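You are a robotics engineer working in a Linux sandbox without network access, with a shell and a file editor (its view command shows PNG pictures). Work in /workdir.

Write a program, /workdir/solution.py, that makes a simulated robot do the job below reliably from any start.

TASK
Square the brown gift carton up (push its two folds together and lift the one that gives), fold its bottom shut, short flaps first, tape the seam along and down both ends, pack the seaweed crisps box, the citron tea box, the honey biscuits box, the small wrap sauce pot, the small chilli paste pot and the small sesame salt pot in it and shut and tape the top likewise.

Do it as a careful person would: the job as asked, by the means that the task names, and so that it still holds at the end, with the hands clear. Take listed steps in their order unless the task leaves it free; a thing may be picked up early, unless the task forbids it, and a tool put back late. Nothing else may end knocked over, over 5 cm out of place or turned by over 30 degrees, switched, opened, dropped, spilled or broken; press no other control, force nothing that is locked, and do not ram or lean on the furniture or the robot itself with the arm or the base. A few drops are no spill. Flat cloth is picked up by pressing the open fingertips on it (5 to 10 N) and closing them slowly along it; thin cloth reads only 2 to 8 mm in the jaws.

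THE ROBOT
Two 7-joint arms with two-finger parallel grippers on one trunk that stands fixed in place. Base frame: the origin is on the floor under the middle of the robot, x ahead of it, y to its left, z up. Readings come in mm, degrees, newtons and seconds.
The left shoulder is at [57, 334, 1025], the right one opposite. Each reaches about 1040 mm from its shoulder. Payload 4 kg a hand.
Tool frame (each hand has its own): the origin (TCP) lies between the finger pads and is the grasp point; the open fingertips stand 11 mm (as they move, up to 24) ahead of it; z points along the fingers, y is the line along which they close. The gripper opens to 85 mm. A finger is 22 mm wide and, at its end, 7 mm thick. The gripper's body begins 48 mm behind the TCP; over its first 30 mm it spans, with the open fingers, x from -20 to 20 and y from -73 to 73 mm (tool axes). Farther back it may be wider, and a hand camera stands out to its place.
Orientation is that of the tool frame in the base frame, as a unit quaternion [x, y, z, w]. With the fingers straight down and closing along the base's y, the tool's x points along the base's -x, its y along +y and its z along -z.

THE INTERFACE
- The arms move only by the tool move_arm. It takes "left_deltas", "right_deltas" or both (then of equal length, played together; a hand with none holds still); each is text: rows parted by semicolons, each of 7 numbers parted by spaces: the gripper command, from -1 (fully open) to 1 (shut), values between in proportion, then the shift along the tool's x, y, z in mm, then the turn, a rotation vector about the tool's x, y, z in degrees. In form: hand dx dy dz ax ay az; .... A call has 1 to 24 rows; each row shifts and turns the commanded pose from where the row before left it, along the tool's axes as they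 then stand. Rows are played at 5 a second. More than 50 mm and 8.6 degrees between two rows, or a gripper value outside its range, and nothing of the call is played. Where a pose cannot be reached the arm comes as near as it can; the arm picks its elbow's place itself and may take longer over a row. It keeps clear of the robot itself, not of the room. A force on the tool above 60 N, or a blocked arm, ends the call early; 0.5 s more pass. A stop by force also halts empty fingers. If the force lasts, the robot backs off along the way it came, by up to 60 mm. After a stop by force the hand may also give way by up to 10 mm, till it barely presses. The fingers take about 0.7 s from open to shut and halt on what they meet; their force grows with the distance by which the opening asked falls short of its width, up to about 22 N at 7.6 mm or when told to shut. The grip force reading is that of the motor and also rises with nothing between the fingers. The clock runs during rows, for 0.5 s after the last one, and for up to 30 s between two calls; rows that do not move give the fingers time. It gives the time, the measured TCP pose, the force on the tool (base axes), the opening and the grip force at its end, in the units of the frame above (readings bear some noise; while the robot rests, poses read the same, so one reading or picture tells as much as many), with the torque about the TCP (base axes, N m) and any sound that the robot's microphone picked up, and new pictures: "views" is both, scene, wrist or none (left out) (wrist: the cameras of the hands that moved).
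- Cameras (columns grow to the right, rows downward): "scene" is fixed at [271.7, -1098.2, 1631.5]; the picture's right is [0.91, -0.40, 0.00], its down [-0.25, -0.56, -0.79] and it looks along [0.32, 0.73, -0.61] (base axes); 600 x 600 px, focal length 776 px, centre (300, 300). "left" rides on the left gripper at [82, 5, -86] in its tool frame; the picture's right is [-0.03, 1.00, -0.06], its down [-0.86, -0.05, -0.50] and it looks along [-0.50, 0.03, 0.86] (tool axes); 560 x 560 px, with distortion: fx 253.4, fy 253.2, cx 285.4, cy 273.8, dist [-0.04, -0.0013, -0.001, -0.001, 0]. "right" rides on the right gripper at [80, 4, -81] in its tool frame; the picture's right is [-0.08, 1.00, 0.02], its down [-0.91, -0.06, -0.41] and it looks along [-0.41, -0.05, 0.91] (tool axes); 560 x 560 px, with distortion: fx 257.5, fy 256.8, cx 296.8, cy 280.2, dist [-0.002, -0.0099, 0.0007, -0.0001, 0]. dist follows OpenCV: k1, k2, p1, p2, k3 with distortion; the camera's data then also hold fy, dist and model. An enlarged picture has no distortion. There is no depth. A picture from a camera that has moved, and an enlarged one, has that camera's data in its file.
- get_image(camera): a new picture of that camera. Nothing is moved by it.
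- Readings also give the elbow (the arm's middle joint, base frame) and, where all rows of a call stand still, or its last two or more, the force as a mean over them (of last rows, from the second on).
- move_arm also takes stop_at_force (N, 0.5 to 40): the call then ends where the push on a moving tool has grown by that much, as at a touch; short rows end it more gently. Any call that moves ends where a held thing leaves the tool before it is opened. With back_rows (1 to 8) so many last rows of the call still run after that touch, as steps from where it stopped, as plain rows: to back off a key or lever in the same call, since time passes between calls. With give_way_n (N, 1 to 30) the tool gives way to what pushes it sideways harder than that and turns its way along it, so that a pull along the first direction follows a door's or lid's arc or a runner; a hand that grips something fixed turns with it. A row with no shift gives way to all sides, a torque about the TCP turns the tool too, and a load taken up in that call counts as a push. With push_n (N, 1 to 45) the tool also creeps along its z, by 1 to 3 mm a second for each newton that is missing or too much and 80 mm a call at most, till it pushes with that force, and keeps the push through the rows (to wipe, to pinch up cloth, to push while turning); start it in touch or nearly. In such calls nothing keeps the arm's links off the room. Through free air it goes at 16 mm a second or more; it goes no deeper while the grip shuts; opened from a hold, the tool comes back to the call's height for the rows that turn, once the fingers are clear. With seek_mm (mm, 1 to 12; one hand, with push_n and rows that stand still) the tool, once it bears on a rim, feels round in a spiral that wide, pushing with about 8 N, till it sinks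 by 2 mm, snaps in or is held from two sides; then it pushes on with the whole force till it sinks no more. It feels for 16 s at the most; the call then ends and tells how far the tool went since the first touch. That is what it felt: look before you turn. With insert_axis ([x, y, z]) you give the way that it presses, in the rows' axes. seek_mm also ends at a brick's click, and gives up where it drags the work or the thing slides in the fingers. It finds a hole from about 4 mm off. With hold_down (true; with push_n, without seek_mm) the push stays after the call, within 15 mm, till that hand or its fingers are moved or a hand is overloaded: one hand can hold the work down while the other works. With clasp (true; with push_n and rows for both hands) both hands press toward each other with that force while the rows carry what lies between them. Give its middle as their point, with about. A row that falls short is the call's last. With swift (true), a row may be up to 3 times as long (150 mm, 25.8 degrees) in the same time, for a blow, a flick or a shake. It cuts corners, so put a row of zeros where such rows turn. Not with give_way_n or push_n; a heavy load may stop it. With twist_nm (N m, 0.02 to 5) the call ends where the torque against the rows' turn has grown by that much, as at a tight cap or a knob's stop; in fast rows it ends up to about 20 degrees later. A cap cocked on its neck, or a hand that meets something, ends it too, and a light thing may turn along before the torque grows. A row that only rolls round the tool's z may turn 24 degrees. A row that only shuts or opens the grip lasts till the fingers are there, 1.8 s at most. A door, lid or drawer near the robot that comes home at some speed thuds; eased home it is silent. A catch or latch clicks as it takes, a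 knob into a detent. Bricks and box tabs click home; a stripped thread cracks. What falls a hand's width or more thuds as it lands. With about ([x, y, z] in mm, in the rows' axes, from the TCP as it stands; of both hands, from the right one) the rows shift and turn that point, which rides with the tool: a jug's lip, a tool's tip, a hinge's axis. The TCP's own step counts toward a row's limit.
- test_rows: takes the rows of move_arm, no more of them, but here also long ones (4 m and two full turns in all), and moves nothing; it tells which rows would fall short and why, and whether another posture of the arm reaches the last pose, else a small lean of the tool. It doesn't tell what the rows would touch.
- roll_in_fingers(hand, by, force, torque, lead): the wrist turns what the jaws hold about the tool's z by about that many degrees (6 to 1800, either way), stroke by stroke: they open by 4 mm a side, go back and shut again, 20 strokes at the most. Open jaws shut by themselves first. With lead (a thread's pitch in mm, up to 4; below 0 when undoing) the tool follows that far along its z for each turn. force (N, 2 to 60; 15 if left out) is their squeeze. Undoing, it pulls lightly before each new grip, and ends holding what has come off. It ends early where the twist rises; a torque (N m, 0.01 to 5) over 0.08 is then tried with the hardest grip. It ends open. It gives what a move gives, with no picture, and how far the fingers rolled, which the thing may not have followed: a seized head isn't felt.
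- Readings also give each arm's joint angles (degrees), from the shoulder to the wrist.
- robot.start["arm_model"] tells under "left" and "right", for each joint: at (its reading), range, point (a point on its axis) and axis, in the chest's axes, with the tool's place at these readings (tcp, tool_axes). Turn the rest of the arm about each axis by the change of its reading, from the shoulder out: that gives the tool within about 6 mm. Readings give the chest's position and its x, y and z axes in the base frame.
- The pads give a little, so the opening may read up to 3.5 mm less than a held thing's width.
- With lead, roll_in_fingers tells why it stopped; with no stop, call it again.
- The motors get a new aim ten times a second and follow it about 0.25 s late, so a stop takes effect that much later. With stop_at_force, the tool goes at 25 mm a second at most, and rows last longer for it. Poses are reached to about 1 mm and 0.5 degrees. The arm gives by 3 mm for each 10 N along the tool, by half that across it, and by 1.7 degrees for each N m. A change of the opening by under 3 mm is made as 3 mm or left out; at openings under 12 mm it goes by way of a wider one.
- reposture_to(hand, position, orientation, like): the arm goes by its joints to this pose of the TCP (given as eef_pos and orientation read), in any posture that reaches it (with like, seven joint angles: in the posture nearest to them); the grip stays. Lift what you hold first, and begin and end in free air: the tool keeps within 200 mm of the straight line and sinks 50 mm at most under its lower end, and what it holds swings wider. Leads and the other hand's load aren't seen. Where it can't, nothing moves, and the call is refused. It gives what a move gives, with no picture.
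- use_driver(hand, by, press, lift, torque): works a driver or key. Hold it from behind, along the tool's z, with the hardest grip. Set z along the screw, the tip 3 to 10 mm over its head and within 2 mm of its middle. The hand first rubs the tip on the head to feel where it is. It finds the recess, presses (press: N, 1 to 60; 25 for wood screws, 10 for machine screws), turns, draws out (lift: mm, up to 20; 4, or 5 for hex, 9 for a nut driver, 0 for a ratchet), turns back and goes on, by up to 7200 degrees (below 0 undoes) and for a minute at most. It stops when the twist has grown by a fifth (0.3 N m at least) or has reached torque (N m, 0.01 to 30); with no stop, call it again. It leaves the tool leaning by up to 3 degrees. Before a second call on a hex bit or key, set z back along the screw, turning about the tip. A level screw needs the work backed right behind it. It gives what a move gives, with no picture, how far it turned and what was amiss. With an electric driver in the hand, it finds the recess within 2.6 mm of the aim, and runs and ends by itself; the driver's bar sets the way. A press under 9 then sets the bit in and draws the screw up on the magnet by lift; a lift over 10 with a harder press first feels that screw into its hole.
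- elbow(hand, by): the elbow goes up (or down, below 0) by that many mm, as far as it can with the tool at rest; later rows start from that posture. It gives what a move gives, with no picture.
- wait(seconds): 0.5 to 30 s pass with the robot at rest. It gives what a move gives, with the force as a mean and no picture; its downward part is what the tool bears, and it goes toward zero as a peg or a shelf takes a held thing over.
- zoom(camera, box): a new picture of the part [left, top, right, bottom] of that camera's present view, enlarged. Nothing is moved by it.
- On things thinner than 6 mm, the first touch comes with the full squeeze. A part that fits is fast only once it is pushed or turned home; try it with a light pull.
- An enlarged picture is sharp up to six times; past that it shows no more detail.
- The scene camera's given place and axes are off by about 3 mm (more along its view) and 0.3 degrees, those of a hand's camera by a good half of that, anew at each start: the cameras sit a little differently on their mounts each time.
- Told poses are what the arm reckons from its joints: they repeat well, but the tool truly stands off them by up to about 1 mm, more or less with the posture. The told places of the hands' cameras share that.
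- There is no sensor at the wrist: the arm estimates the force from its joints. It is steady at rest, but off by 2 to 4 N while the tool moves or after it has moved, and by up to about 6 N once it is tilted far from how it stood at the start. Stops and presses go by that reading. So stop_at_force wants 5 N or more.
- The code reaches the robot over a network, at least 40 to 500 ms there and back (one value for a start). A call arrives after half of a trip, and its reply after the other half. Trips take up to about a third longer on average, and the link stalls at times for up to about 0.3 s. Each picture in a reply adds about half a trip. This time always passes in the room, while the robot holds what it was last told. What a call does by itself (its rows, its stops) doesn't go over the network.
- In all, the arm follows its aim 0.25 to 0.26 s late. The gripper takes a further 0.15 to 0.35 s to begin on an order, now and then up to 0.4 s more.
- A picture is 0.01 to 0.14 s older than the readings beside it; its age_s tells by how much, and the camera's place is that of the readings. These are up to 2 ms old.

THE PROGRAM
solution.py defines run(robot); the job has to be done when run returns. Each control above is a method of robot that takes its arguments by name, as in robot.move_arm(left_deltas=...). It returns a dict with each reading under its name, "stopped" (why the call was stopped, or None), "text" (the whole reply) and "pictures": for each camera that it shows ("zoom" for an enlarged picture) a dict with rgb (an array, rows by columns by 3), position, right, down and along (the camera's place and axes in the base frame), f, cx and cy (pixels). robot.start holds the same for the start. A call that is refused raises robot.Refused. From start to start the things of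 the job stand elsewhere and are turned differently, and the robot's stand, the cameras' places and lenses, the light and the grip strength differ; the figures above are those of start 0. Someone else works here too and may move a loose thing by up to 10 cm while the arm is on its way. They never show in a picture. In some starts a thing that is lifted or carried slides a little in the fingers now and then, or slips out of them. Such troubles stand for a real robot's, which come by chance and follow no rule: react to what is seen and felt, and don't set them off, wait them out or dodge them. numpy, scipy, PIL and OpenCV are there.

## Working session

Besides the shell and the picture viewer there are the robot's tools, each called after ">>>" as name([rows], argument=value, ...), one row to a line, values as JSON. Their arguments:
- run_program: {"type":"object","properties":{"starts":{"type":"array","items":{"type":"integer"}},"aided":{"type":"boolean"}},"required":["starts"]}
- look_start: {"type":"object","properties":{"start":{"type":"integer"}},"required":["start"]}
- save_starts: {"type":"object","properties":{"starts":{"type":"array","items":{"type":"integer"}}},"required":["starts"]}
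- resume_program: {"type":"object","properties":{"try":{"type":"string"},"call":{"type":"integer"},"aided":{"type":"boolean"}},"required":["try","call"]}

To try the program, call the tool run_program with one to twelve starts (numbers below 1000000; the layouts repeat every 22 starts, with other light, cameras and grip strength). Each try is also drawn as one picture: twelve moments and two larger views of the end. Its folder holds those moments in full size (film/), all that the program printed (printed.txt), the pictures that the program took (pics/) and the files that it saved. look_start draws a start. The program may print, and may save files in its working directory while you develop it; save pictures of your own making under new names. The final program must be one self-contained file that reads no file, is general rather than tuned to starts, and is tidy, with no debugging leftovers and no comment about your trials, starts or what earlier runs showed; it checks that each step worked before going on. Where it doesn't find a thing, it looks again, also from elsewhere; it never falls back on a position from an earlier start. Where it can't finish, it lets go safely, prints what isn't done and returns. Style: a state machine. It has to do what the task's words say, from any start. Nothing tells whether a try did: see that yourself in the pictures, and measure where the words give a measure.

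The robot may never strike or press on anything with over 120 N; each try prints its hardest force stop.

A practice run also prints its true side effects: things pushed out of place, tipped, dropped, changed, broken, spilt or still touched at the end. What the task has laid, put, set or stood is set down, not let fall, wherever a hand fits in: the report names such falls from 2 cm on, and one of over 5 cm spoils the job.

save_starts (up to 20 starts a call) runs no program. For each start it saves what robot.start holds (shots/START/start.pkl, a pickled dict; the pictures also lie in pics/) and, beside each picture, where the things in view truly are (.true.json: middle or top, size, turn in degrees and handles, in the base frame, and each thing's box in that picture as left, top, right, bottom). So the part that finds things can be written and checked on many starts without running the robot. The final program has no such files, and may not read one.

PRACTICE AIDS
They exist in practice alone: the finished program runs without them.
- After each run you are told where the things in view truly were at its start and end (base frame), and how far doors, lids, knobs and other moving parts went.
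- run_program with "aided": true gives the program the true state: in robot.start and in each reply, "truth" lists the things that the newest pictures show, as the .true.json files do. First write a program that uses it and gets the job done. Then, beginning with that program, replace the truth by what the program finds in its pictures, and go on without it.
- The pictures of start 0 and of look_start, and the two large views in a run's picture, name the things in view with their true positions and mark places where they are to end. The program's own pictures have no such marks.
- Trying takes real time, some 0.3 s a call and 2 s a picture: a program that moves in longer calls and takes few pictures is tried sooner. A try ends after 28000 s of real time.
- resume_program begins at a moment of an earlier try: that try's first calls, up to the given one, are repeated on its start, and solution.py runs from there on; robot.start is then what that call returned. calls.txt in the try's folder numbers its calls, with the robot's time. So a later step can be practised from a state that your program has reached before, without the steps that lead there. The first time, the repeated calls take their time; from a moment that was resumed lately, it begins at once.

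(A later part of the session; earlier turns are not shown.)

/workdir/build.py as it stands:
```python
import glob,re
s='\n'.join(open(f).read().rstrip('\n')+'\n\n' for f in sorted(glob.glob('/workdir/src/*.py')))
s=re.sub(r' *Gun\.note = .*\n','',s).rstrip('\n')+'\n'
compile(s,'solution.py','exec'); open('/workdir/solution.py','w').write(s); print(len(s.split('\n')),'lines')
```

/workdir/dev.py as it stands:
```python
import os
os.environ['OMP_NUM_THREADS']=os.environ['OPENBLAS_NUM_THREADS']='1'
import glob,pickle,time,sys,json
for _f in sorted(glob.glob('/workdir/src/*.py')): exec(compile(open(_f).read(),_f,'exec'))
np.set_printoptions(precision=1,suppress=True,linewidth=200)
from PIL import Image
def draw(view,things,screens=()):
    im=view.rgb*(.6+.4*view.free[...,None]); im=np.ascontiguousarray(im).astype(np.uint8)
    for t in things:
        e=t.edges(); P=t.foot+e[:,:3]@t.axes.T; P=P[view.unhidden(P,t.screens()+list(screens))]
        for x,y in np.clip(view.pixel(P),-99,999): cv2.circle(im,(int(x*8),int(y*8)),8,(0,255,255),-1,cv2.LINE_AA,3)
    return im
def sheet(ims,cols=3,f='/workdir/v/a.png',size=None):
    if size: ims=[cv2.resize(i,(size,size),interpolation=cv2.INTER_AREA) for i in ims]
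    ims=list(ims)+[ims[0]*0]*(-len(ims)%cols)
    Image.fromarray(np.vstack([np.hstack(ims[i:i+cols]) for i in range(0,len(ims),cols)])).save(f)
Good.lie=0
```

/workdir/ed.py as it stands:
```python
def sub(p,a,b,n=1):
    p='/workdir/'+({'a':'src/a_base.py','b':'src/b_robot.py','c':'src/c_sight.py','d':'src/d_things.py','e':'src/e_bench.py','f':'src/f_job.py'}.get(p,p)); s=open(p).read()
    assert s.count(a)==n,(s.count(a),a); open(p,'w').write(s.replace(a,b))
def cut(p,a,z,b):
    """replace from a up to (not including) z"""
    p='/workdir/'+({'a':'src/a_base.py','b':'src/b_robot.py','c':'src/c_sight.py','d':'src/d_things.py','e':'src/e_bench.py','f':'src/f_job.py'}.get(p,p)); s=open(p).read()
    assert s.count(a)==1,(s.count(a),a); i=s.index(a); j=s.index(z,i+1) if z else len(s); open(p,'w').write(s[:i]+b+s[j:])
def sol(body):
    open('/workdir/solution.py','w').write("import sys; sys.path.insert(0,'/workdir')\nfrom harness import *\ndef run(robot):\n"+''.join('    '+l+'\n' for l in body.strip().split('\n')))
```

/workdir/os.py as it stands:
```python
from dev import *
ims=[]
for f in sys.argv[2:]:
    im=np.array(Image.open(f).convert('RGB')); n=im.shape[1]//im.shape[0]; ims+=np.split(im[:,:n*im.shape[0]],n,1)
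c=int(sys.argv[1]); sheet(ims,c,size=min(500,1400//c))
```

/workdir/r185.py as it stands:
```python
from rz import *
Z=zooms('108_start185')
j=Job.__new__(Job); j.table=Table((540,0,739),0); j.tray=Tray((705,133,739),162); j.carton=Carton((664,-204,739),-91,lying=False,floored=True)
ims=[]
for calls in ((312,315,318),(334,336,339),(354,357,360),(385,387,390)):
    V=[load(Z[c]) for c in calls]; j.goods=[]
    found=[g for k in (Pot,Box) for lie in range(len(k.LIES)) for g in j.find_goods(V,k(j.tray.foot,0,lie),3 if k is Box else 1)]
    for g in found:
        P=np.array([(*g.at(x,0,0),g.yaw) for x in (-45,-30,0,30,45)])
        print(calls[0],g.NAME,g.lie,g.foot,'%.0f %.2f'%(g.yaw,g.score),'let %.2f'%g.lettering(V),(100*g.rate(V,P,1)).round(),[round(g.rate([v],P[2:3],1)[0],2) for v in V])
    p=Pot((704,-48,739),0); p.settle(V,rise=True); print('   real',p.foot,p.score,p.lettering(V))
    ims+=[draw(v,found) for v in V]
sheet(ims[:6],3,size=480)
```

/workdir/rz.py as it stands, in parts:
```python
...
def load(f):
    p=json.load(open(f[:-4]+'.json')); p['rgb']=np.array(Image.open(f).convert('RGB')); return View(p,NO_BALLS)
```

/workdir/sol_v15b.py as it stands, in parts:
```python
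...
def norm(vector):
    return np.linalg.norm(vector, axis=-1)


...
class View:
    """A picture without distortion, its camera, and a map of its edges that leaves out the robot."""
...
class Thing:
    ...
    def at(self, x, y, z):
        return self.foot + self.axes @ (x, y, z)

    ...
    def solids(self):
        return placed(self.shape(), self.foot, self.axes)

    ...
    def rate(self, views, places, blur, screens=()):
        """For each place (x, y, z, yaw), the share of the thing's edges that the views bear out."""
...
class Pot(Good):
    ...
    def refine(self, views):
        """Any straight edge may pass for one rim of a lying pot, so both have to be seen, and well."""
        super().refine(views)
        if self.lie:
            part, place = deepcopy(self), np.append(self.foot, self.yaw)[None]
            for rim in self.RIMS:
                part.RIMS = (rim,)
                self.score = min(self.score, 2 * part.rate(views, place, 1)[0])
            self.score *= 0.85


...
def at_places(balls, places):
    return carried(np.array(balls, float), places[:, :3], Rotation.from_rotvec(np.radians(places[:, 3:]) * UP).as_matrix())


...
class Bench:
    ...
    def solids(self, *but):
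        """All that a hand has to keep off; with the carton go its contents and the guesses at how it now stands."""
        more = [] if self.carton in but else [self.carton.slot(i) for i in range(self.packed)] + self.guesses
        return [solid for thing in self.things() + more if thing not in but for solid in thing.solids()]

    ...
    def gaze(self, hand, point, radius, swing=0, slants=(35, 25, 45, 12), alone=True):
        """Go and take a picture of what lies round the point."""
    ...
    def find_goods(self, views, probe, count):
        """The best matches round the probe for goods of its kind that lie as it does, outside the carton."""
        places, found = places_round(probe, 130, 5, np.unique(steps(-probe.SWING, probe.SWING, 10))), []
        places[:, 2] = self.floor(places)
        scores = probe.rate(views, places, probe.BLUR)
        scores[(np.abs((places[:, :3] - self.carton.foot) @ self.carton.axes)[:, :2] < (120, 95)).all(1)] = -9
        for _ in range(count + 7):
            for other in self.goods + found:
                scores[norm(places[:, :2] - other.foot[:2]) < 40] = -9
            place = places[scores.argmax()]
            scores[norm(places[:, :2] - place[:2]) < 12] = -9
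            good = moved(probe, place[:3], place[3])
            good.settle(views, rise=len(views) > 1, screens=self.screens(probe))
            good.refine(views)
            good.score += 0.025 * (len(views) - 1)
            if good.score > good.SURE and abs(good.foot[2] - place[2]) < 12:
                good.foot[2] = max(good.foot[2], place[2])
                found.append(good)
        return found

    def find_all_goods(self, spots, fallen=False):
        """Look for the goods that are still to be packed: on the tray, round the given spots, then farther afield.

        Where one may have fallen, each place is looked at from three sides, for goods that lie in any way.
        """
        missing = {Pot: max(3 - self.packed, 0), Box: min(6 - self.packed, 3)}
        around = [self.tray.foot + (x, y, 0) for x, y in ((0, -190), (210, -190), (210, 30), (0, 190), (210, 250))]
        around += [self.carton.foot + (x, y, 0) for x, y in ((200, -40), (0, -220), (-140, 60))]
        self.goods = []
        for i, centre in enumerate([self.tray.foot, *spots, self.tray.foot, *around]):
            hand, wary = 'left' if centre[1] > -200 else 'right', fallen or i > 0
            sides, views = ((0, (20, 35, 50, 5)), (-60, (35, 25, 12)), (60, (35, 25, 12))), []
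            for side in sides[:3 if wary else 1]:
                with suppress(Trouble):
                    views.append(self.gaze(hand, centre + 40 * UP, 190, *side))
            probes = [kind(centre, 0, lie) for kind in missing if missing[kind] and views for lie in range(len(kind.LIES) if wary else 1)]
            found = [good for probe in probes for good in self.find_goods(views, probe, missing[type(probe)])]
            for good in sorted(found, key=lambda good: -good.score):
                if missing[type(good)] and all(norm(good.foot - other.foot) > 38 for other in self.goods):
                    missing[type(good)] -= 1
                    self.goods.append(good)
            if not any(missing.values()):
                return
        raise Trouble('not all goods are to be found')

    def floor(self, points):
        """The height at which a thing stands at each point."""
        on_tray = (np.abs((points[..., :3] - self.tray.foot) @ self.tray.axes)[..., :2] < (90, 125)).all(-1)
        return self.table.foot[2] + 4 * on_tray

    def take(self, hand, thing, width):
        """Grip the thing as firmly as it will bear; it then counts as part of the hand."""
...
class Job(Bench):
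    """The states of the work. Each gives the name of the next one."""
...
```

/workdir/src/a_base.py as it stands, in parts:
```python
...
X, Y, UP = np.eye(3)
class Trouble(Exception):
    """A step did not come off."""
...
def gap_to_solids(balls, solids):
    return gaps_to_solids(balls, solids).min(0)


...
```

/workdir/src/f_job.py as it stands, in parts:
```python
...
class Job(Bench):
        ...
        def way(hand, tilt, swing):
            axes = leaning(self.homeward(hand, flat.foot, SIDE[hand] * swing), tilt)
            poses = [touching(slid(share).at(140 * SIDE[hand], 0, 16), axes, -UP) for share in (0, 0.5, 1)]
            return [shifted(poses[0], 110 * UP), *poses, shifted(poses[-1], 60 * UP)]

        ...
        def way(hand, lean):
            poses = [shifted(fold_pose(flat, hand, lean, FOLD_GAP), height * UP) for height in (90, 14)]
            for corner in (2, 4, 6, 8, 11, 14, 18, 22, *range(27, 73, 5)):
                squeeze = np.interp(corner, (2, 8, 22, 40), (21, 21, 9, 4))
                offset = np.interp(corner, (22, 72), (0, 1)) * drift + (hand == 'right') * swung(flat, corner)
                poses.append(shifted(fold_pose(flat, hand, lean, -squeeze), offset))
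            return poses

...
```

View /workdir/v/a.png

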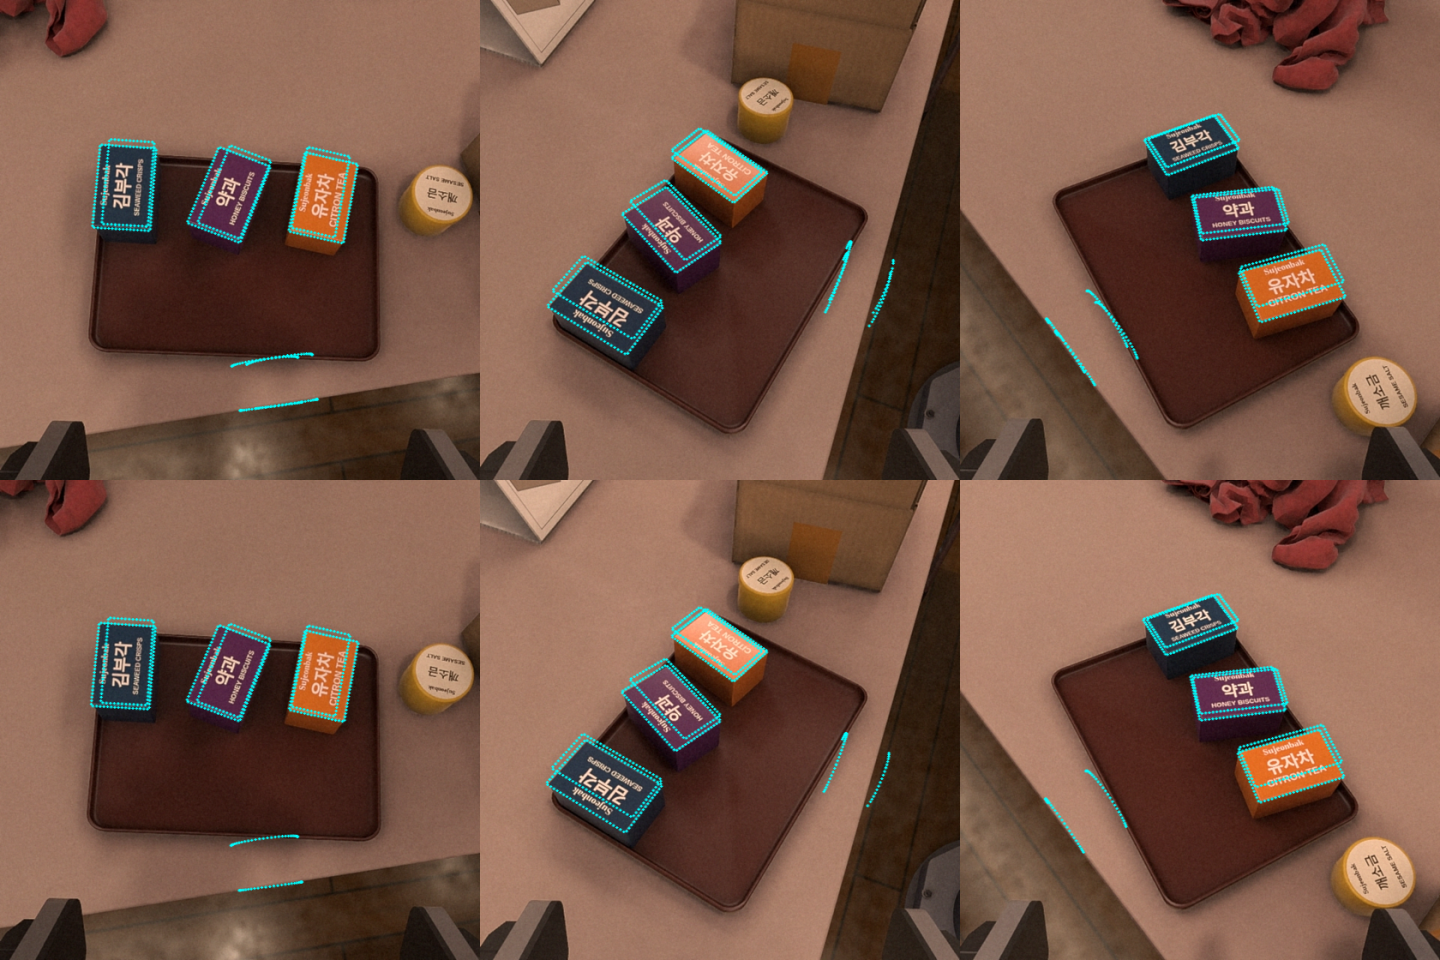

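```bash
cd /workdir && ls runs/*/w_* | wc -l; ls -d runs/*/w_* | cut -d/ -f2 | uniq -c | tr '\n' ' '; nproc; cat > wp.py <<'E'
# lying-pot candidates in the saved three-view cases: score, and how far the rims run on
from dev import *
from multiprocessing import Pool
def one(f):
    raws,things,probe,T=pickle.load(open(f,'rb')); V=[View(*r) for r in raws]
    j=Job.__new__(Job); j.table,j.sign,j.tray,j.gun,j.carton=things[:5]; j.goods=[]; Pot.SURE=.3; out=[]
    for g in j.find_goods(V,Pot(probe.foot,0,1),3):
        P=np.array([(*g.at(x,0,0),g.yaw) for x in (-55,-45,45,55)])
        t=min([t for k,t in T.items() if k.endswith('pot') and 'goal' not in k],key=lambda t:norm(g.foot[:2]-t['centre'][:2]))
        out.append('%s %s s=%.2f on %s  d=%.0f tilt=%s'%(f[5:8]+f[-8:-4],g.foot[:2].round(),g.score,(100*g.rate(V,P,1)).round(),norm(g.foot[:2]-t['centre'][:2]),t.get('tilt')))
    return out
for o in Pool(2).map(one,sorted(glob.glob('runs/*/w_*')),1):
    for l in o: print(l)
E
time ./py wp.py
```

```text
161
     51 091_start121      10 092_start121       3 094_start121      16 095_start128      54 096_start128      15 097_start128       6 098_start128       6 099_start128 2
091_290 [617.  23.] s=0.35 on [-1. -4. -1. -7.]  d=74 tilt=0
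091_298 [ 617. -140.] s=0.44 on [-4. -3.  0.  3.]  d=2 tilt=88
091_307 [616.  25.] s=0.36 on [-2. -4. -3. -7.]  d=76 tilt=0
091_315 [ 618. -140.] s=0.45 on [-4. -2.  1.  4.]  d=3 tilt=88
091_323 [1045. -258.] s=0.40 on [-12.  -8.   8.   8.]  d=337 tilt=0
091_323 [1083. -160.] s=0.47 on [15. 23. -3. -9.]  d=315 tilt=0
091_347 [976. 143.] s=0.30 on [ 4. 13.  6. -1.]  d=249 tilt=0
091_347 [1001.  312.] s=0.35 on [ 8.  9. -1. -7.]  d=397 tilt=0
091_367 [ 588. -602.] s=0.34 on [-5. -3. 28. 25.]  d=461 tilt=88
091_367 [ 548. -580.] s=0.33 on [14. 21. -4. -5.]  d=443 tilt=88
091_367 [ 540. -353.] s=0.32 on [13. 23. 25. 25.]  d=225 tilt=88
091_392 [617.  23.] s=0.34 on [-0. -4. -1. -7.]  d=74 tilt=0
091_402 [617.  23.] s=0.34 on [-1. -4. -0. -8.]  d=74 tilt=0
091_410 [ 617. -140.] s=0.46 on [-3. -2.  1.  4.]  d=2 tilt=88
091_418 [1043. -256.] s=0.37 on [-15. -11.   4.   2.]  d=334 tilt=0
091_418 [822. -62.] s=0.31 on [-3. -1. -2. -4.]  d=41 tilt=0
091_418 [1087. -161.] s=0.48 on [13. 21. -4. -9.]  d=318 tilt=0
091_443 [995. 134.] s=0.31 on [12.  9.  9.  3.]  d=256 tilt=0
091_443 [1001.  312.] s=0.33 on [ 7.  8. -2. -7.]  d=397 tilt=0
091_443 [989. 171.] s=0.30 on [-0.  7.  8.  5.]  d=277 tilt=0
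091_453 [ 755. -316.] s=0.31 on [14. 17. 18. 13.]  d=222 tilt=88
091_453 [ 763. -341.] s=0.32 on [20. 23.  9.  5.]  d=247 tilt=88
091_462 [ 588. -602.] s=0.35 on [-5. -4. 27. 21.]  d=461 tilt=88
091_462 [ 547. -580.] s=0.33 on [14. 20. -4. -6.]  d=443 tilt=88
091_462 [ 541. -344.] s=0.33 on [23. 23. 15.  8.]  d=216 tilt=88
091_493 [616.  23.] s=0.34 on [-1. -4. -1. -8.]  d=74 tilt=0
091_501 [ 618. -140.] s=0.45 on [-4. -2.  0.  3.]  d=2 tilt=88
091_509 [1043. -256.] s=0.38 on [-14. -12.   5.   3.]  d=334 tilt=0
091_509 [1085. -161.] s=0.47 on [ 15.  22.  -4. -10.]  d=316 tilt=0
091_517 [1024.  160.] s=0.30 on [2. 4. 5. 1.]  d=295 tilt=0
091_534 [1003.  138.] s=0.30 on [10. 13.  5.  2.]  d=265 tilt=0
091_534 [1001.  312.] s=0.34 on [ 8.  9. -1. -7.]  d=397 tilt=0
091_534 [989. 173.] s=0.31 on [11. 16. 13. 11.]  d=279 tilt=0
091_544 [ 754. -292.] s=0.36 on [27. 29. 12.  7.]  d=204 tilt=88
091_553 [ 588. -602.] s=0.34 on [-4. -2. 28. 23.]  d=461 tilt=88
091_553 [ 549. -581.] s=0.33 on [13. 18. -0. -5.]  d=444 tilt=88
091_553 [ 541. -351.] s=0.34 on [ 8. 20. 27. 26.]  d=222 tilt=88
091_594 [ 618. -140.] s=0.45 on [-4. -2.  1.  4.]  d=3 tilt=88
091_602 [1042. -255.] s=0.38 on [-13. -11.   4.   2.]  d=333 tilt=0
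091_602 [1084. -160.] s=0.47 on [14. 21. -3. -9.]  d=315 tilt=0
091_626 [977. 143.] s=0.31 on [ 5. 12.  6. -0.]  d=249 tilt=0
091_626 [1001.  312.] s=0.34 on [ 8.  9. -2. -6.]  d=397 tilt=0
091_636 [ 755. -317.] s=0.33 on [16. 19. 17. 11.]  d=223 tilt=88
091_645 [ 588. -602.] s=0.35 on [-4. -2. 28. 26.]  d=460 tilt=88
091_645 [ 550. -581.] s=0.32 on [12. 17. -1. -6.]  d=444 tilt=88
091_645 [ 542. -344.] s=0.33 on [25. 25. 15.  9.]  d=216 tilt=88
091_680 [616.  23.] s=0.35 on [-1. -4.  0. -7.]  d=74 tilt=0
091_688 [ 617. -140.] s=0.43 on [-4. -2.  0.  2.]  d=2 tilt=88
091_696 [1045. -257.] s=0.39 on [-12.  -8.   9.   9.]  d=337 tilt=0
091_696 [1084. -160.] s=0.47 on [13. 20. -4. -9.]  d=315 tilt=0
091_720 [977. 143.] s=0.31 on [-1.  6. 13.  5.]  d=249 tilt=0
091_720 [932. 257.] s=0.37 on [-6. -1.  4.  8.]  d=317 tilt=0
091_720 [1000.  312.] s=0.32 on [ 9.  9. -3. -7.]  d=397 tilt=0
091_730 [ 754. -294.] s=0.36 on [23. 24. 15.  7.]  d=205 tilt=88
091_730 [ 763. -341.] s=0.30 on [20. 24.  9.  7.]  d=247 tilt=88
091_740 [ 588. -602.] s=0.35 on [-5. -3. 28. 26.]  d=461 tilt=88
091_740 [ 563. -588.] s=0.34 on [ 3. 14. 16.  7.]  d=449 tilt=88
092_372 [706. -72.] s=0.33 on [-6. -6. -3. -2.]  d=78 tilt=0
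092_380 [707. -52.] s=0.32 on [-5. -2. -2. -3.]  d=73 tilt=0
092_388 [ 686. -147.] s=0.49 on [-1. -2. -5. -2.]  d=2 tilt=88
092_388 [706. -70.] s=0.37 on [-6. -7.  1. -2.]  d=77 tilt=0
092_396 [1042. -255.] s=0.38 on [-15. -12.   5.   4.]  d=334 tilt=0
092_396 [1085. -161.] s=0.47 on [15. 23. -3. -8.]  d=324 tilt=0
092_422 [996. 133.] s=0.33 on [16. 12.  6.  5.]  d=283 tilt=0
092_422 [1001.  312.] s=0.35 on [ 9. 10. -2. -9.]  d=423 tilt=0
092_433 [ 758. -359.] s=0.37 on [31. 32. 25. 21.]  d=107 tilt=0
092_433 [ 758. -377.] s=0.36 on [32. 35. 18. 17.]  d=114 tilt=0
092_442 [ 593. -607.] s=0.36 on [-2. -4. 11. 12.]  d=295 tilt=0
092_442 [ 546. -581.] s=0.33 on [14. 22. -1. -3.]  d=284 tilt=0
092_442 [ 600. -651.] s=0.31 on [17. 20.  1.  2.]  d=336 tilt=0
092_450 [ 492. -219.] s=0.37 on [32. 34. 34. 33.]  d=195 tilt=0
092_450 [ 501. -140.] s=0.36 on [40. 37. 38. 36.]  d=186 tilt=88
092_450 [ 478. -355.] s=0.35 on [30. 29. 30. 30.]  d=185 tilt=0
094_372 [707. -53.] s=0.31 on [-5. -2. -2. -5.]  d=73 tilt=0
094_380 [603.  27.] s=0.30 on [ 5.  7. 12. 10.]  d=193 tilt=0
094_380 [708. -54.] s=0.31 on [-4. -3. -2. -5.]  d=72 tilt=0
094_388 [ 686. -147.] s=0.50 on [-0. -3. -5. -2.]  d=2 tilt=88
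094_388 [706. -70.] s=0.37 on [-6. -6.  1. -2.]  d=77 tilt=0
095_358 [477. 175.] s=0.31 on [15. 14. 13. 10.]  d=189 tilt=0
095_404 [476. 142.] s=0.37 on [29. 31. 26. 22.]  d=165 tilt=0
095_404 [476. 175.] s=0.37 on [29. 29. 36. 34.]  d=189 tilt=0
095_404 [477. 225.] s=0.30 on [20. 20. 27. 24.]  d=230 tilt=0
095_404 [476. 128.] s=0.38 on [31. 33. 23. 20.]  d=156 tilt=0
095_422 [702. 152.] s=0.34 on [-6. -6. -1. -0.]  d=163 tilt=0
095_451 [476. 134.] s=0.36 on [29. 32. 22. 19.]  d=160 tilt=0
095_451 [476. 166.] s=0.36 on [24. 27. 29. 27.]  d=182 tilt=0
095_451 [476. 183.] s=0.36 on [24. 26. 33. 32.]  d=196 tilt=0
096_476 [699. 173.] s=0.33 on [-13. -13.   5.   6.]  d=316 tilt=0
096_485 [933.  97.] s=0.36 on [-13. -15.   5.   5.]  d=385 tilt=0
096_494 [961. 392.] s=0.33 on [ 1.  5.  1. -4.]  d=625 tilt=0
096_494 [789. 373.] s=0.35 on [14. 18. -1.  1.]  d=534 tilt=0
096_503 [776. 381.] s=0.38 on [14. 16. 14. 15.]  d=537 tilt=0
096_511 [853. 506.] s=0.42 on [-2.  2. 17. 18.]  d=680 tilt=0
096_511 [936. 415.] s=0.32 on [11. 11. -3. -2.]  d=632 tilt=0
096_542 [ 442. -177.] s=0.31 on [16. 15. 16. 16.]  d=189 tilt=0
096_577 [696. 172.] s=0.33 on [-14. -12.   5.   5.]  d=315 tilt=0
096_586 [933.  97.] s=0.36 on [-13. -16.   5.   5.]  d=385 tilt=0
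096_595 [962. 393.] s=0.33 on [ 2.  4. -0. -5.]  d=625 tilt=0
096_595 [789. 374.] s=0.33 on [14. 18. -0.  1.]  d=534 tilt=0
096_604 [763. 346.] s=0.38 on [ 8.  7.  2. -0.]  d=500 tilt=0
096_604 [774. 381.] s=0.37 on [14. 17. 14. 14.]  d=537 tilt=0
096_612 [852. 510.] s=0.42 on [ 1.  7. 16. 19.]  d=684 tilt=0
096_612 [939. 415.] s=0.32 on [-4. -2.  5.  8.]  d=633 tilt=0
096_612 [851. 498.] s=0.38 on [-2.  6. 16. 15.]  d=672 tilt=0
096_621 [ 733. -220.] s=0.31 on [26. 29. 22. 16.]  d=105 tilt=0
096_642 [ 442. -177.] s=0.30 on [15. 15. 13. 13.]  d=189 tilt=0
096_677 [700. 173.] s=0.34 on [-14. -12.   5.   6.]  d=316 tilt=0
096_686 [933.  97.] s=0.36 on [-14. -16.   5.   4.]  d=385 tilt=0
096_695 [959. 392.] s=0.33 on [ 3.  8.  2. -2.]  d=623 tilt=0
096_704 [773. 382.] s=0.35 on [12. 15. 15. 14.]  d=537 tilt=0
096_712 [853. 505.] s=0.42 on [-0.  5. 20. 19.]  d=679 tilt=0
096_712 [937. 414.] s=0.32 on [ 9. 13. -5. -6.]  d=631 tilt=0
096_721 [ 732. -219.] s=0.30 on [30. 31. 22. 18.]  d=104 tilt=0
096_729 [ 523. -279.] s=0.30 on [15. 17. 14. 12.]  d=114 tilt=0
096_742 [ 441. -175.] s=0.30 on [16. 15. 14. 14.]  d=189 tilt=0
096_777 [699. 172.] s=0.33 on [-15. -12.   5.   5.]  d=316 tilt=0
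096_786 [933.  97.] s=0.36 on [-13. -16.   5.   5.]  d=385 tilt=0
096_795 [961. 393.] s=0.33 on [ 2.  5.  1. -4.]  d=625 tilt=0
096_795 [789. 374.] s=0.37 on [15. 19. -0.  1.]  d=534 tilt=0
096_804 [773. 382.] s=0.39 on [11. 14. 15. 14.]  d=537 tilt=0
096_812 [853. 503.] s=0.42 on [ 2.  5. 19. 19.]  d=677 tilt=0
096_812 [937. 415.] s=0.31 on [10. 11. -3. -5.]  d=632 tilt=0
096_821 [ 732. -212.] s=0.30 on [27. 30. 25. 21.]  d=103 tilt=0
096_842 [ 441. -175.] s=0.31 on [17. 15. 10. 10.]  d=189 tilt=0
096_878 [699. 173.] s=0.33 on [-15. -13.   4.   3.]  d=316 tilt=0
096_887 [933.  97.] s=0.36 on [-13. -16.   5.   5.]  d=385 tilt=0
096_896 [959. 393.] s=0.33 on [ 6.  6.  2. -2.]  d=624 tilt=0
096_896 [789. 373.] s=0.35 on [14. 18. -0.  2.]  d=534 tilt=0
096_904 [767. 344.] s=0.36 on [ 7.  6.  1. -2.]  d=499 tilt=0
096_904 [768. 385.] s=0.37 on [11. 14. 16. 14.]  d=539 tilt=0
096_912 [851. 510.] s=0.42 on [ 1. 11. 18. 20.]  d=683 tilt=0
096_912 [938. 417.] s=0.33 on [-4. -4.  6.  7.]  d=634 tilt=0
096_943 [ 441. -175.] s=0.31 on [15. 15. 15. 15.]  d=189 tilt=0
097_272 [567.  79.] s=0.55 on [ 1. -2. -2. -2.]  d=1 tilt=88
097_445 [577.  69.] s=0.38 on [ 4.  8.  2. -6.]  d=146 tilt=0
097_445 [477. -61.] s=0.30 on [17. 19. 24. 23.]  d=157 tilt=0
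097_520 [478.  71.] s=0.31 on [17. 19. 18. 20.]  d=208 tilt=0
097_546 [933.  97.] s=0.36 on [-13. -17.   5.   5.]  d=341 tilt=0
097_555 [961. 393.] s=0.33 on [ 2.  4. -2. -6.]  d=564 tilt=0
097_555 [789. 373.] s=0.37 on [14. 17. -0.  1.]  d=466 tilt=0
097_563 [671. 362.] s=0.32 on [-12.  -7.  21.  20.]  d=430 tilt=0
097_563 [775. 381.] s=0.32 on [10. 14. 15. 16.]  d=469 tilt=0
097_571 [853. 505.] s=0.43 on [-1.  3. 18. 18.]  d=612 tilt=0
097_571 [938. 416.] s=0.33 on [-5. -2.  6.  8.]  d=570 tilt=0
097_579 [ 967. -105.] s=0.31 on [-12. -11.  12.   7.]  d=324 tilt=4
097_597 [441. -18.] s=0.31 on [18. 21. 22. 19.]  d=199 tilt=0
098_272 [567.  78.] s=0.56 on [ 1. -3. -2. -2.]  d=1 tilt=88
098_441 [559.  91.] s=0.38 on [ 2. -1. 16. 11.]  d=174 tilt=0
098_441 [478. 139.] s=0.33 on [ 7.  9. 22. 19.]  d=258 tilt=0
098_552 [478. 143.] s=0.32 on [ 6.  8. 22. 20.]  d=262 tilt=0
098_552 [477.  71.] s=0.31 on [16. 19. 22. 21.]  d=209 tilt=0
098_552 [478. -66.] s=0.30 on [ 8.  8. 14. 11.]  d=157 tilt=0
099_355 [463. 157.] s=0.32 on [13. 17. 19. 17.]  d=149 tilt=0
099_355 [463.  70.] s=0.32 on [26. 26. 22. 22.]  d=92 tilt=0
099_355 [461. 125.] s=0.32 on [31. 30. 23. 23.]  d=125 tilt=0
099_355 [476.  36.] s=0.30 on [24. 24. 14. 13.]  d=72 tilt=0
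099_355 [476. -96.] s=0.32 on [20. 19. 20. 21.]  d=150 tilt=0
real	4m11.996s
user	8m8.561s
sys	0m8.749s
```

```bash
cd /workdir && cat > e2.py <<'E'
from ed import *
sub('d','''        """Any straight edge may pass for one rim of a lying pot, so both have to be seen, and well."""''',
'''        """Any straight edge may pass for a rim of a lying pot, so both have to be seen well, and to end with the pot."""''')
sub('d','''            self.score *= 0.85
''','''            beside = np.array([(*self.at(x, 0, 0), self.yaw) for x in (-50, 50)])
            self.score = 0.85 * self.score - 0.7 * max(self.rate(views, beside, 1).max() - 0.04, 0)
''')
sub('e','''        """The best matches round the probe for goods of its kind that lie as it does, outside the carton."""''',
'''        """The best matches round the probe for goods of its kind that lie as it does, clear of the carton and the board."""''')
sub('e','''(120, 95)).all(1)] = -9
''','''(120, 95)).all(1)] = -9
        scores[gap_to_solids(at_places([(0, 0, 30, 5)], places), self.sign.solids()) < 0] = -9
''')
cut('e','''        Where one may have fallen, each''','''    def floor(''','''        Where one may have fallen, each place is looked at from three sides, for goods that lie in any way.
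        A doubtful find does not end the search, and gives way to a better one.
        """
        wanted = Counter({Pot: 3 - self.packed, Box: min(6 - self.packed, 3)})
        around = [self.tray.foot + (x, y, 0) for x, y in ((0, -190), (210, -190), (210, 30), (0, 190), (210, 250))]
        around += [self.carton.foot + (x, y, 0) for x, y in ((200, -40), (0, -220), (-140, 60))]
        self.goods, missing = [], +wanted
        for i, centre in enumerate([self.tray.foot, *spots, self.tray.foot, *around]):
            hand, wary = 'left' if centre[1] > -200 else 'right', fallen or i > 0
            sides, views = ((0, (20, 35, 50, 5)), (-60, (35, 25, 12)), (60, (35, 25, 12))), []
            for side in sides[:3 if wary else 1]:
                with suppress(Trouble):
                    views.append(self.gaze(hand, centre + 40 * UP, 190, *side))
            probes = [kind(centre, 0, lie) for kind in missing if views for lie in range(len(kind.LIES) if wary else 1)]
            found = self.goods + [good for probe in probes for good in self.find_goods(views, probe, missing[type(probe)])]
            self.goods, unseen = [], +wanted
            for good in sorted(found, key=lambda good: -good.score):
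                if unseen[type(good)] and all(norm(good.foot - other.foot) > 38 for other in self.goods):
                    unseen[type(good)] -= 1
                    self.goods.append(good)
            missing = unseen + Counter(type(good) for good in self.goods
                                       if good.lie and (i < len(spots) or norm(good.foot - self.doubted) < 25))
            if not missing:
                return
        if +unseen:
            raise Trouble('not all goods are to be found')

''')
E
python3 e2.py && python3 build.py && grep -n "def survey" -A62 src/f_job.py; grep -n "def gap_to_solids" -B14 -A6 src/a_base.py; grep -n "doubted" src/*.py
```

```text
2172 lines
39:    def survey(self):
40-        rig, views, aside = self.rig, [], 50 * (0, 1, -1)[self.surveys % 3]
41-        self.surveys += 1
42-        unknown = [block((900, 0, 440), (1100, 3000, 880)), block((1100, 0, 900), (660, 3000, 300))]
43-        for hand, across in (('right', -560), ('right', -290), ('left', 200), ('left', -20)):
44-            axes = leaning(unit(self.homeward(hand, np.array([560, across, 0])) - X), 27)
45-            pose = np.array([570, across + aside, 1150]) - axes @ EYE, axes
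46-            rig.approach(hand, [pose, pose], unknown)
47-            views.append(rig.view(hand))
48-        flat = FlatCarton((650, -280, 740), -95)
49-        flat.seek(views, (150, 320), 45, rise=True)
50-        _, y, z = flat.foot
51-        self.table, self.sign = Table((490, y, z), 0), Sign((880, y, z), -90)
52-        self.tray, self.gun, self.carton = Tray((680, y + 380, z), 0), Gun((700, y - 280, z), 0), flat
53-        for thing, reach, swing in ((self.table, (110, 0), 20), (self.sign, (130, 220), 45), (self.tray, 170, 90), (self.gun, 170, 70)):
54-            thing.seek(views, reach, swing)
55-        for thing in self.things():
56-            if thing.score < thing.SURE:
57-                raise Trouble('the %s is not to be found' % thing.NAME)
58-        self.table.ends = [(thing.foot - self.table.foot) @ self.table.axes[:, 1] + more for thing, more in ((self.gun, -170), (self.tray, 400))]
59-        self.find_all_goods([])
60-        return 'make_room'
61-
62-    def inspect(self):
63-        """See how the carton stands, and go on with what is due."""
64-        carton = self.find_carton()
65-        if isinstance(carton, FlatCarton):
66-            return 'make_room'
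67-        if carton.lying:
68-            return 'square_up' if carton.angle['corner'] < 79 and not self.taped else 'roll_over'
69-        if carton.sealed:
70-            return 'check_tape' if self.taped == carton.floored else 'roll_over'
71-        if carton.floored and self.packed < 6:
72-            return 'count_goods'
73-        if self.work_site()[1] > 25:
74-            return 'bring_back'
75-        if carton.angle['near'] > 20:
76-            return 'press_flaps' if carton.angle['far'] > 25 else 'fold_long_flaps'
77-        return 'fold_short_flaps'
78-
79-    # ---- squaring up
80-
81-    def make_room(self):
82-        """Slide the flat carton to where both hands can get at its folds."""
83-        rig, flat = self.rig, self.carton
84-        places = places_round(flat, 80, 10, flat.yaw + steps(-30, 30, 5))
85-        change = places - np.append(flat.foot, flat.yaw)
86-        solids, rim = self.solids(flat, self.table), outline(FlatCarton.shape(flat)[0], 25)[::2, :4] * (1, 1, 0, 0) + (0, 0, 12, 0)
87-        merit = -norm(change * (0.04, 0.04, 0, 0.1)) - 6 * 2 ** self.slides * change.any(1)
88-        merit -= 0.5 * np.maximum(np.abs(places[:, 3] + 88) - 14, 0)
89-        merit += np.minimum(self.inward(at_places([(-185, 0, 0, 0), (15, -48, 0, 0), (185, 0, 0, 0)], places)).min(1) - 85, 0)
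90-        for share in (0.5, 1):
91-            merit += 3 * np.minimum(gap_to_solids(at_places(rim, places - (1 - share) * change), solids) - 8, 0)
92-        for hand in HANDS:
93-            merits = []
94-            for lean in FOLD_LEANS:
95-                pose = fold_pose(FlatCarton((0, 0, 0), 0), hand, lean, FOLD_GAP)
96-                gap = gap_to_solids(at_places(carried(hand_balls(0), *pose), places), solids)
97-                merits.append(2 * np.minimum(gap - 9, 0) - 0.4 * self.strain(hand, [backed(pose, 310)[0]], places))
98-            merit += np.max(merits, 0)
99-        change = change[merit.argmax()]
100-        if merit.max() < -25 and not self.gun_home:
101-            return 'draw_gun_aside'
89-
90-
91-def gaps_to_solids(balls, solids):
92-    """For each solid, the least gap of each set of balls, up to 150."""
93-    gaps, centres = np.full((len(solids), *balls.shape[:-2]), 150.0), balls.reshape(-1, 4)[:, :3]
94-    low, high, reach = centres.min(0), centres.max(0), 150 + balls[..., 3].max()
95-    for i, solid in enumerate(solids):
96-        if norm(solid.centre - np.clip(solid.centre, low, high)) < reach + norm(solid.half):
97-            outside = np.abs((balls[..., :3] - solid.centre) @ solid.axes) - solid.half
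98-            distance = norm(np.maximum(outside, 0)) + np.minimum(outside.max(-1), 0)
99-            gaps[i] = (distance - balls[..., 3]).min(-1, initial=150)
100-    return gaps
101-
102-
103:def gap_to_solids(balls, solids):
104-    return gaps_to_solids(balls, solids).min(0)
105-
106-
107-def gap_to_balls(balls, others):
108-    a, b = balls[..., :3], others[:, :3]
109-    distance = np.sqrt(np.abs((a * a).sum(-1)[..., None] + (b * b).sum(-1) - 2 * a @ b.T))
src/e_bench.py:26:        self.doubted = np.zeros(3)
src/e_bench.py:128:            if plain or norm(thing.foot - self.doubted) > 5:
src/e_bench.py:129:                self.doubted = thing.foot
src/e_bench.py:132:        thing.foot, thing.yaw, self.doubted = thing.foot + trust * shift, thing.yaw + trust * spin, np.zeros(3)
src/e_bench.py:207:                                       if good.lie and (i < len(spots) or norm(good.foot - self.doubted) < 25))
```

```bash
cd /workdir && sed -i 's/j.tray=Tray/j.sign=Sign((950,-200,739),-90); j.tray=Tray/' r185.py && ./py r185.py | grep -v box; sed -i "s#glob.glob('runs/\*/w_\*')#[f for f in glob.glob('runs/*/w_*') if f[5:8]+f[-8:-4] in '091_298 091_323 091_688 092_388 092_396 092_450 096_511 096_604 096_804 097_272 097_445 097_571 098_441']#" wp.py && ./py wp.py; grep -n "def grasp_gun" -B30 -A125 src/f_job.py; sed -n 1,36p src/f_job.py
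```

```text
   real [704.  -46.7 740.3] 0.5212961112037193 0.0390618
   real [703.5 -46.5 740.8] 0.5393379076276583 0.017167464
   real [704.  -46.7 740.3] 0.5295005658197746 0.011358872
   real [703.8 -46.8 740.5] 0.5314521850437417 0.014171705
091_298 [ 617. -140.] s=0.44 on [-4. -3.  0.  3.]  d=2 tilt=88
091_323 [1041. -255.] s=0.33 on [  0.   4. -13. -16.]  d=333 tilt=0
091_323 [1083. -160.] s=0.36 on [15. 23. -3. -9.]  d=315 tilt=0
091_688 [ 617. -140.] s=0.43 on [-4. -2.  0.  2.]  d=2 tilt=88
092_388 [ 686. -147.] s=0.49 on [-1. -2. -5. -2.]  d=2 tilt=88
092_388 [706. -70.] s=0.37 on [-6. -7.  1. -2.]  d=77 tilt=0
092_396 [1042. -255.] s=0.34 on [  1.   4. -13. -17.]  d=333 tilt=0
092_396 [1085. -161.] s=0.36 on [15. 23. -3. -8.]  d=324 tilt=0
096_511 [853. 506.] s=0.33 on [-2.  2. 17. 18.]  d=680 tilt=0
096_511 [937. 417.] s=0.31 on [-6. -3.  5.  8.]  d=634 tilt=0
096_604 [763. 346.] s=0.35 on [ 8.  7.  2. -0.]  d=500 tilt=0
097_272 [567.  79.] s=0.55 on [ 1. -2. -2. -2.]  d=1 tilt=88
097_445 [577.  69.] s=0.34 on [ 4.  8.  2. -6.]  d=146 tilt=0
097_571 [853. 505.] s=0.31 on [-1.  3. 18. 18.]  d=612 tilt=0
098_441 [576.  70.] s=0.37 on [ 3.  6.  2. -5.]  d=148 tilt=0
390-        carton.angle['near'] = 90
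391-        self.expect('left', self.combing(*comb)[-1], 'the long flaps do not lie flat')
392-        rig.go('right', backed(rig.aim['right'], 70))
393-        return 'take_gun'
394-
395-    def press_flaps(self):
396-        """Long flaps that were shut before are pressed down together, from above."""
397-        rig, carton = self.rig, self.carton
398-
399-        def way(tilt, roll):
400-            pose = self.combing('near', -62, tilt, roll)[-1]
401-            return [shifted(pose, 120 * UP), pose]
402-
403-        choice = self.plan('left', way, ((42, 50, 34, 58), (180, 0)), self.solids(carton), width=85)
404-        self.reach('left', way(*choice), 85)
405-        rig.go('left', way(*choice)[1], step=8)
406-        for depth in (12,) if carton.sealed else (22, 15):
407-            rig.bear('left', -UP, depth)
408-        carton.angle.update(near=90, far=90)
409-        self.expect('left', way(*choice)[1], 'the long flaps do not lie flat')
410-        return 'take_gun'
411-
412-    # ---- taping
413-
414-    def gun_pose(self, along, height, lean, grip):
415-        """The hand's pose that puts the roller's middle over the seam; lean swings the handle to the left."""
416-        position, axes = grip
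417-        gun = self.carton.axes @ np.column_stack([(sind(lean), 0, -cosd(lean)), (cosd(lean), 0, sind(lean)), -Y])
418-        return self.carton.top(along, 0, height) + gun @ (position - Gun.ROLLER), gun @ axes
419-
420:    def grasp_gun(self, grip, then=None):
421-        rig, gun = self.rig, self.gun
422-        choice = self.plan('right', gun.way_down, ((grip,), CANTS), self.solids(gun, self.table), width=50, fussy=6)
423-        self.reach('right', gun.way_down(*choice, short=True), 50, alone=False, then=then)
424-        self.confirm(gun, 'right')
425-        rig.creep('right', gun.way_down(*choice, short=True)[1])
426-        rig.jaws(right=29)
427-        rig.go('right', *[shifted(rig.aim['right'], gun.axes @ (8, 0, z)) for z in (0, -7)], step=3)
428-        self.take('right', gun, 22)
429-        self.grip, self.cant = choice
430-
431-    def let_gun_go(self):
432-        self.release('right', 50)
433-        self.rig.go('right', *self.gun.way_down(self.grip, self.cant, short=True)[::-1], step=15)
434-
435-    def take_gun(self):
436-        rig = self.rig
437-
438-        def taping(tilt):
439-            return [self.gun_pose(*stage, Gun.grip(tilt)) for stage in TAPE_WAY]
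440-
441-        def merit(tilt):
442-            solids = self.solids(self.gun, self.table)
443-            picking = rig.best('right', self.gun.way_down, ((Gun.grip(tilt),), CANTS), solids, 50, fussy=6)[1]
444-            return picking + sum(rig.best('right', taping, ((tilt + droop,),), solids, 22)[1] for droop in (0, 9)) - abs(tilt - 22)
445-
446-        tilt = max((22, 17, 27, 12), key=merit)
447-        self.grasp_gun(Gun.grip(tilt), taping(tilt))
448-        self.lift_gun()
449-        return 'tape'
450-
451-    def lift_gun(self):
452-        """Held level, the gun slowly turns in a weak grip; so it rears and heels over as it rises, as far as there is room."""
453-        rig, level = self.rig, self.gun.axes
454-        position, axes = start = rig.aim['right']
455-        least_ease = min(rig.arm['right'].ease(rig.posture('right')[None], 0)[0] - 4, 0)
456-        for rear, heel in GUN_LIFTS:
457-            pose = position + 75 * UP, level @ turn(Y, -rear) @ turn(X, -heel) @ level.T @ axes
458-            ways, ease = rig.arm['right'].follow([start, pose], rig.posture('right'))
459-            room = rig.room('right', ways[0], self.solids(self.table))
460-            if ease[0] > least_ease and (room >= np.minimum(room[:, :1] - 2, 15)).all():
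461-                break
462-        rig.go('right', pose, step=15, twist=6)
463-
464-    def tape(self):
465-        """Up the right wall, along the seam and down the left wall; the left hand steadies the carton."""
466-        rig, carton = self.rig, self.carton
467-        right, wall, top = carton.axes[:, 0], 108.5 + Gun.ROLLER_RADIUS, Gun.ROLLER_RADIUS
468-        self.reach('right', [self.gun_pose(*stage, self.grip) for stage in TAPE_WAY], alone=False, others=NO_BALLS)
469-        grip = Gun.seen_grip(rig.view('right', masked=False), rig.pose('right'), self.grip)
470-        roller = grip[1].T @ (Gun.ROLLER - grip[0])
471-
472-        def lead(*stages, **options):
473-            rig.go('right', *[self.gun_pose(*stage, grip) for stage in stages], **options)
474-            return rig.lag('right', roller)
475-
476-        def press(push, free):
477-            rig.bear('right', push, 7.5 - np.clip(free @ push, -2.5, 2.5), roller, loose=True)
478-
479-        lead((wall + 25, -46, -52))
480-        press(-right, lead((wall + 5, -46, -52), step=5))
481-        rig.shift('right', 44 * UP, step=4)
482-        position, axes = rig.pose('right')
483-        carton.foot = carton.foot + ((position + axes @ roller - carton.top(wall - 2)) @ right) * right
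484-        lead((wall + 6, -2, -52), (wall + 6, top + 14, -30), step=8, twist=5)
485-        for _ in range(4):
486-            free = lead((97, top + 16, 5), (97, top + 9, 5), step=8, twist=5)
487-            held_back = lead((97, top - 7, 5), step=3) - free
488-            if held_back @ right < max(2.5, 0.8 * held_back @ UP):
489-                break
490-            rig.shift('right', 15 * UP, step=5)
491-            carton.foot = carton.foot - 7 * right
492-        else:
493-            raise Trouble('the roller slides off the end of the carton')
494-        rig.shift('right', -10 * right, step=4)
495-        press(-UP, free)
496-        rig.shift('right', -110 * right, step=4)
497-        self.guesses = [deepcopy(carton)]
498-        self.guesses[0].sealed = True
499-        rig.shift('left', 60 * UP - 20 * right, step=10)
500-        self.park('left')
501-        press(-UP, free)
502-        rig.shift('right', -75 * right, step=4)
503-        lead((-98, top + 8, 5), (-wall - 6, top + 8, 45), (-wall - 8, -7, 80), step=8, twist=5)
504-
505-        def steady(along, across, tilt, swing, roll):
506-            pose = touching(carton.top(along, across), leaning(self.homeward('left', carton.foot, swing), tilt, roll), -UP, 30)
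507-            return [shifted(pose, 70 * UP), shifted(pose, 3 * UP)]
508-
509-        ranges = (-15, -45, -70, 20), (0, -20, -35, -50), (35, 45, 27), (0, -20, 20, -40), (0, 180)
510-        for _ in range(6):
511-            if rig.best('left', steady, ranges, self.solids(carton), 30, 20, rig.balls('right'))[1] > -15:
512-                break
513-            rig.swivel('right')
514-        choice = self.plan('left', steady, ranges, self.solids(carton), width=30, wanted=20, others=rig.balls('right'))
515-        self.reach('left', steady(*choice), 30, alone=False)
516-        rig.go('left', steady(*choice)[1], step=10)
517-        rig.bear('left', -UP, 13)
518-        press(right, rig.lag('right', roller))
519-        rig.go('right', *[shifted(rig.aim['right'], rise * UP) for rise in (7, -41)], step=3)
520-        lead((-wall - 3, -48, 80), step=4)
521-        rig.shift('left', 50 * UP, step=10)
522-        self.park('left')
523-        lead((-wall - 3, -52, 55), (-wall - 3, -52, 30), (-wall - 60, -40, 30), step=6, twist=3)
524-        lead(TAPE_WAY[-1])
525-        return 'stow_gun'
526-
527-    def stow_gun(self):
528-        """Lay the gun in its place, or a little nearer if that is at the very end of the arm's reach."""
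529-        rig, home = self.rig, self.gun_home or self.gun
530-        for nearer in (0, 6, 12, 18):
531-            spot = moved(home, home.foot + nearer * self.homeward('right', home.foot), home.yaw)
532-            above, down = spot.way_down(self.grip, self.cant)
533-            if rig.arm['right'].follow([above, down])[1][0] > 4:
534-                break
535-        self.reach('right', [above, down], alone=False)
536-        rig.go('right', shifted(down, 6 * UP), step=6)
537-        rig.touch('right', -25 * UP)
538-        self.gun, self.gun_home = spot, None
539-        self.let_gun_go()
540-        return 'inspect'
541-
542-    def fetch_gun(self):
543-        """Take up the gun that has slipped out of the hand, till it lies on its plate in its place again."""
544-        rig, home = self.rig, self.gun_home
545-        gun = self.gun = self.find_fallen_gun([self.gun.foot, home.foot, self.carton.at(0, 180, 0), self.carton.at(-200, 0, 0)])
# ---------------------------------------------------------------- the job

FOLD_CONTACT = {'left': (9, 3.7), 'right': (20, 9.3)}
FOLD_LEANS, FOLD_GAP = (20, 32, 44), 7
TAPE_WAY = ((175, -15, -52), (120, -46, -52), (120, 15, -30), (100, 12, 5), (-95, 12, 5), (-125, 15, 45),
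            (-120, -48, 80), (-125, -52, 30), (-190, 40, 30))
CANTS, FULL_DROOP = (0, -10, 10), 48
GUN_LIFTS = (26, 35), (28, 24), (12, 40), (20, 12), (0, 0)
RIGHTING = {0: CANTS, 90: (50,), -90: (-50,), 180: (76, -76)}
GOOD_TILTS = {'upright': (10, -12, 18, 0, 30, -20, 40), 'righting': (55, -35, 65, -42, 48), 'lying': (90, -90, 105, -105, 75, -75, -120)}


def fold_pose(flat, hand, lean, gap=0):
    """Shut fingers with one corner at the crease of a fold; pushed flat, the fold would only jam."""
    out, away = SIDE[hand] * flat.axes[:, 0], flat.axes[:, 1]
    slope, height = FOLD_CONTACT[hand]
    axes = frame((-UP * cosd(slope) - out * sind(slope)) * cosd(lean) + away * sind(lean), out * cosd(slope) - UP * sind(slope))
    corner = axes @ (-11, -7 * np.sign(axes[2, 1]), fingertip(0))
    return flat.at(SIDE[hand] * (185 + gap), 0, height) - corner, axes


def swung(flat, corner):
    """How far the right fold has swung from where it lay when the carton is opened to this angle."""
    proud = CARD * min(1, corner / 60)
    return flat.axes @ (160 * cosd(corner) + proud * sind(corner) - 160, 0, 160 * sind(corner) - proud * cosd(corner) - 5.6)


class Job(Bench):
    """The states of the work. Each gives the name of the next one."""

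    def __init__(self, robot):
        super().__init__(robot)
        self.grip = self.cant = self.gun_home = self.way_back = None
        self.surveys = self.slides = self.taped = 0
        self.gun_astray = False
```

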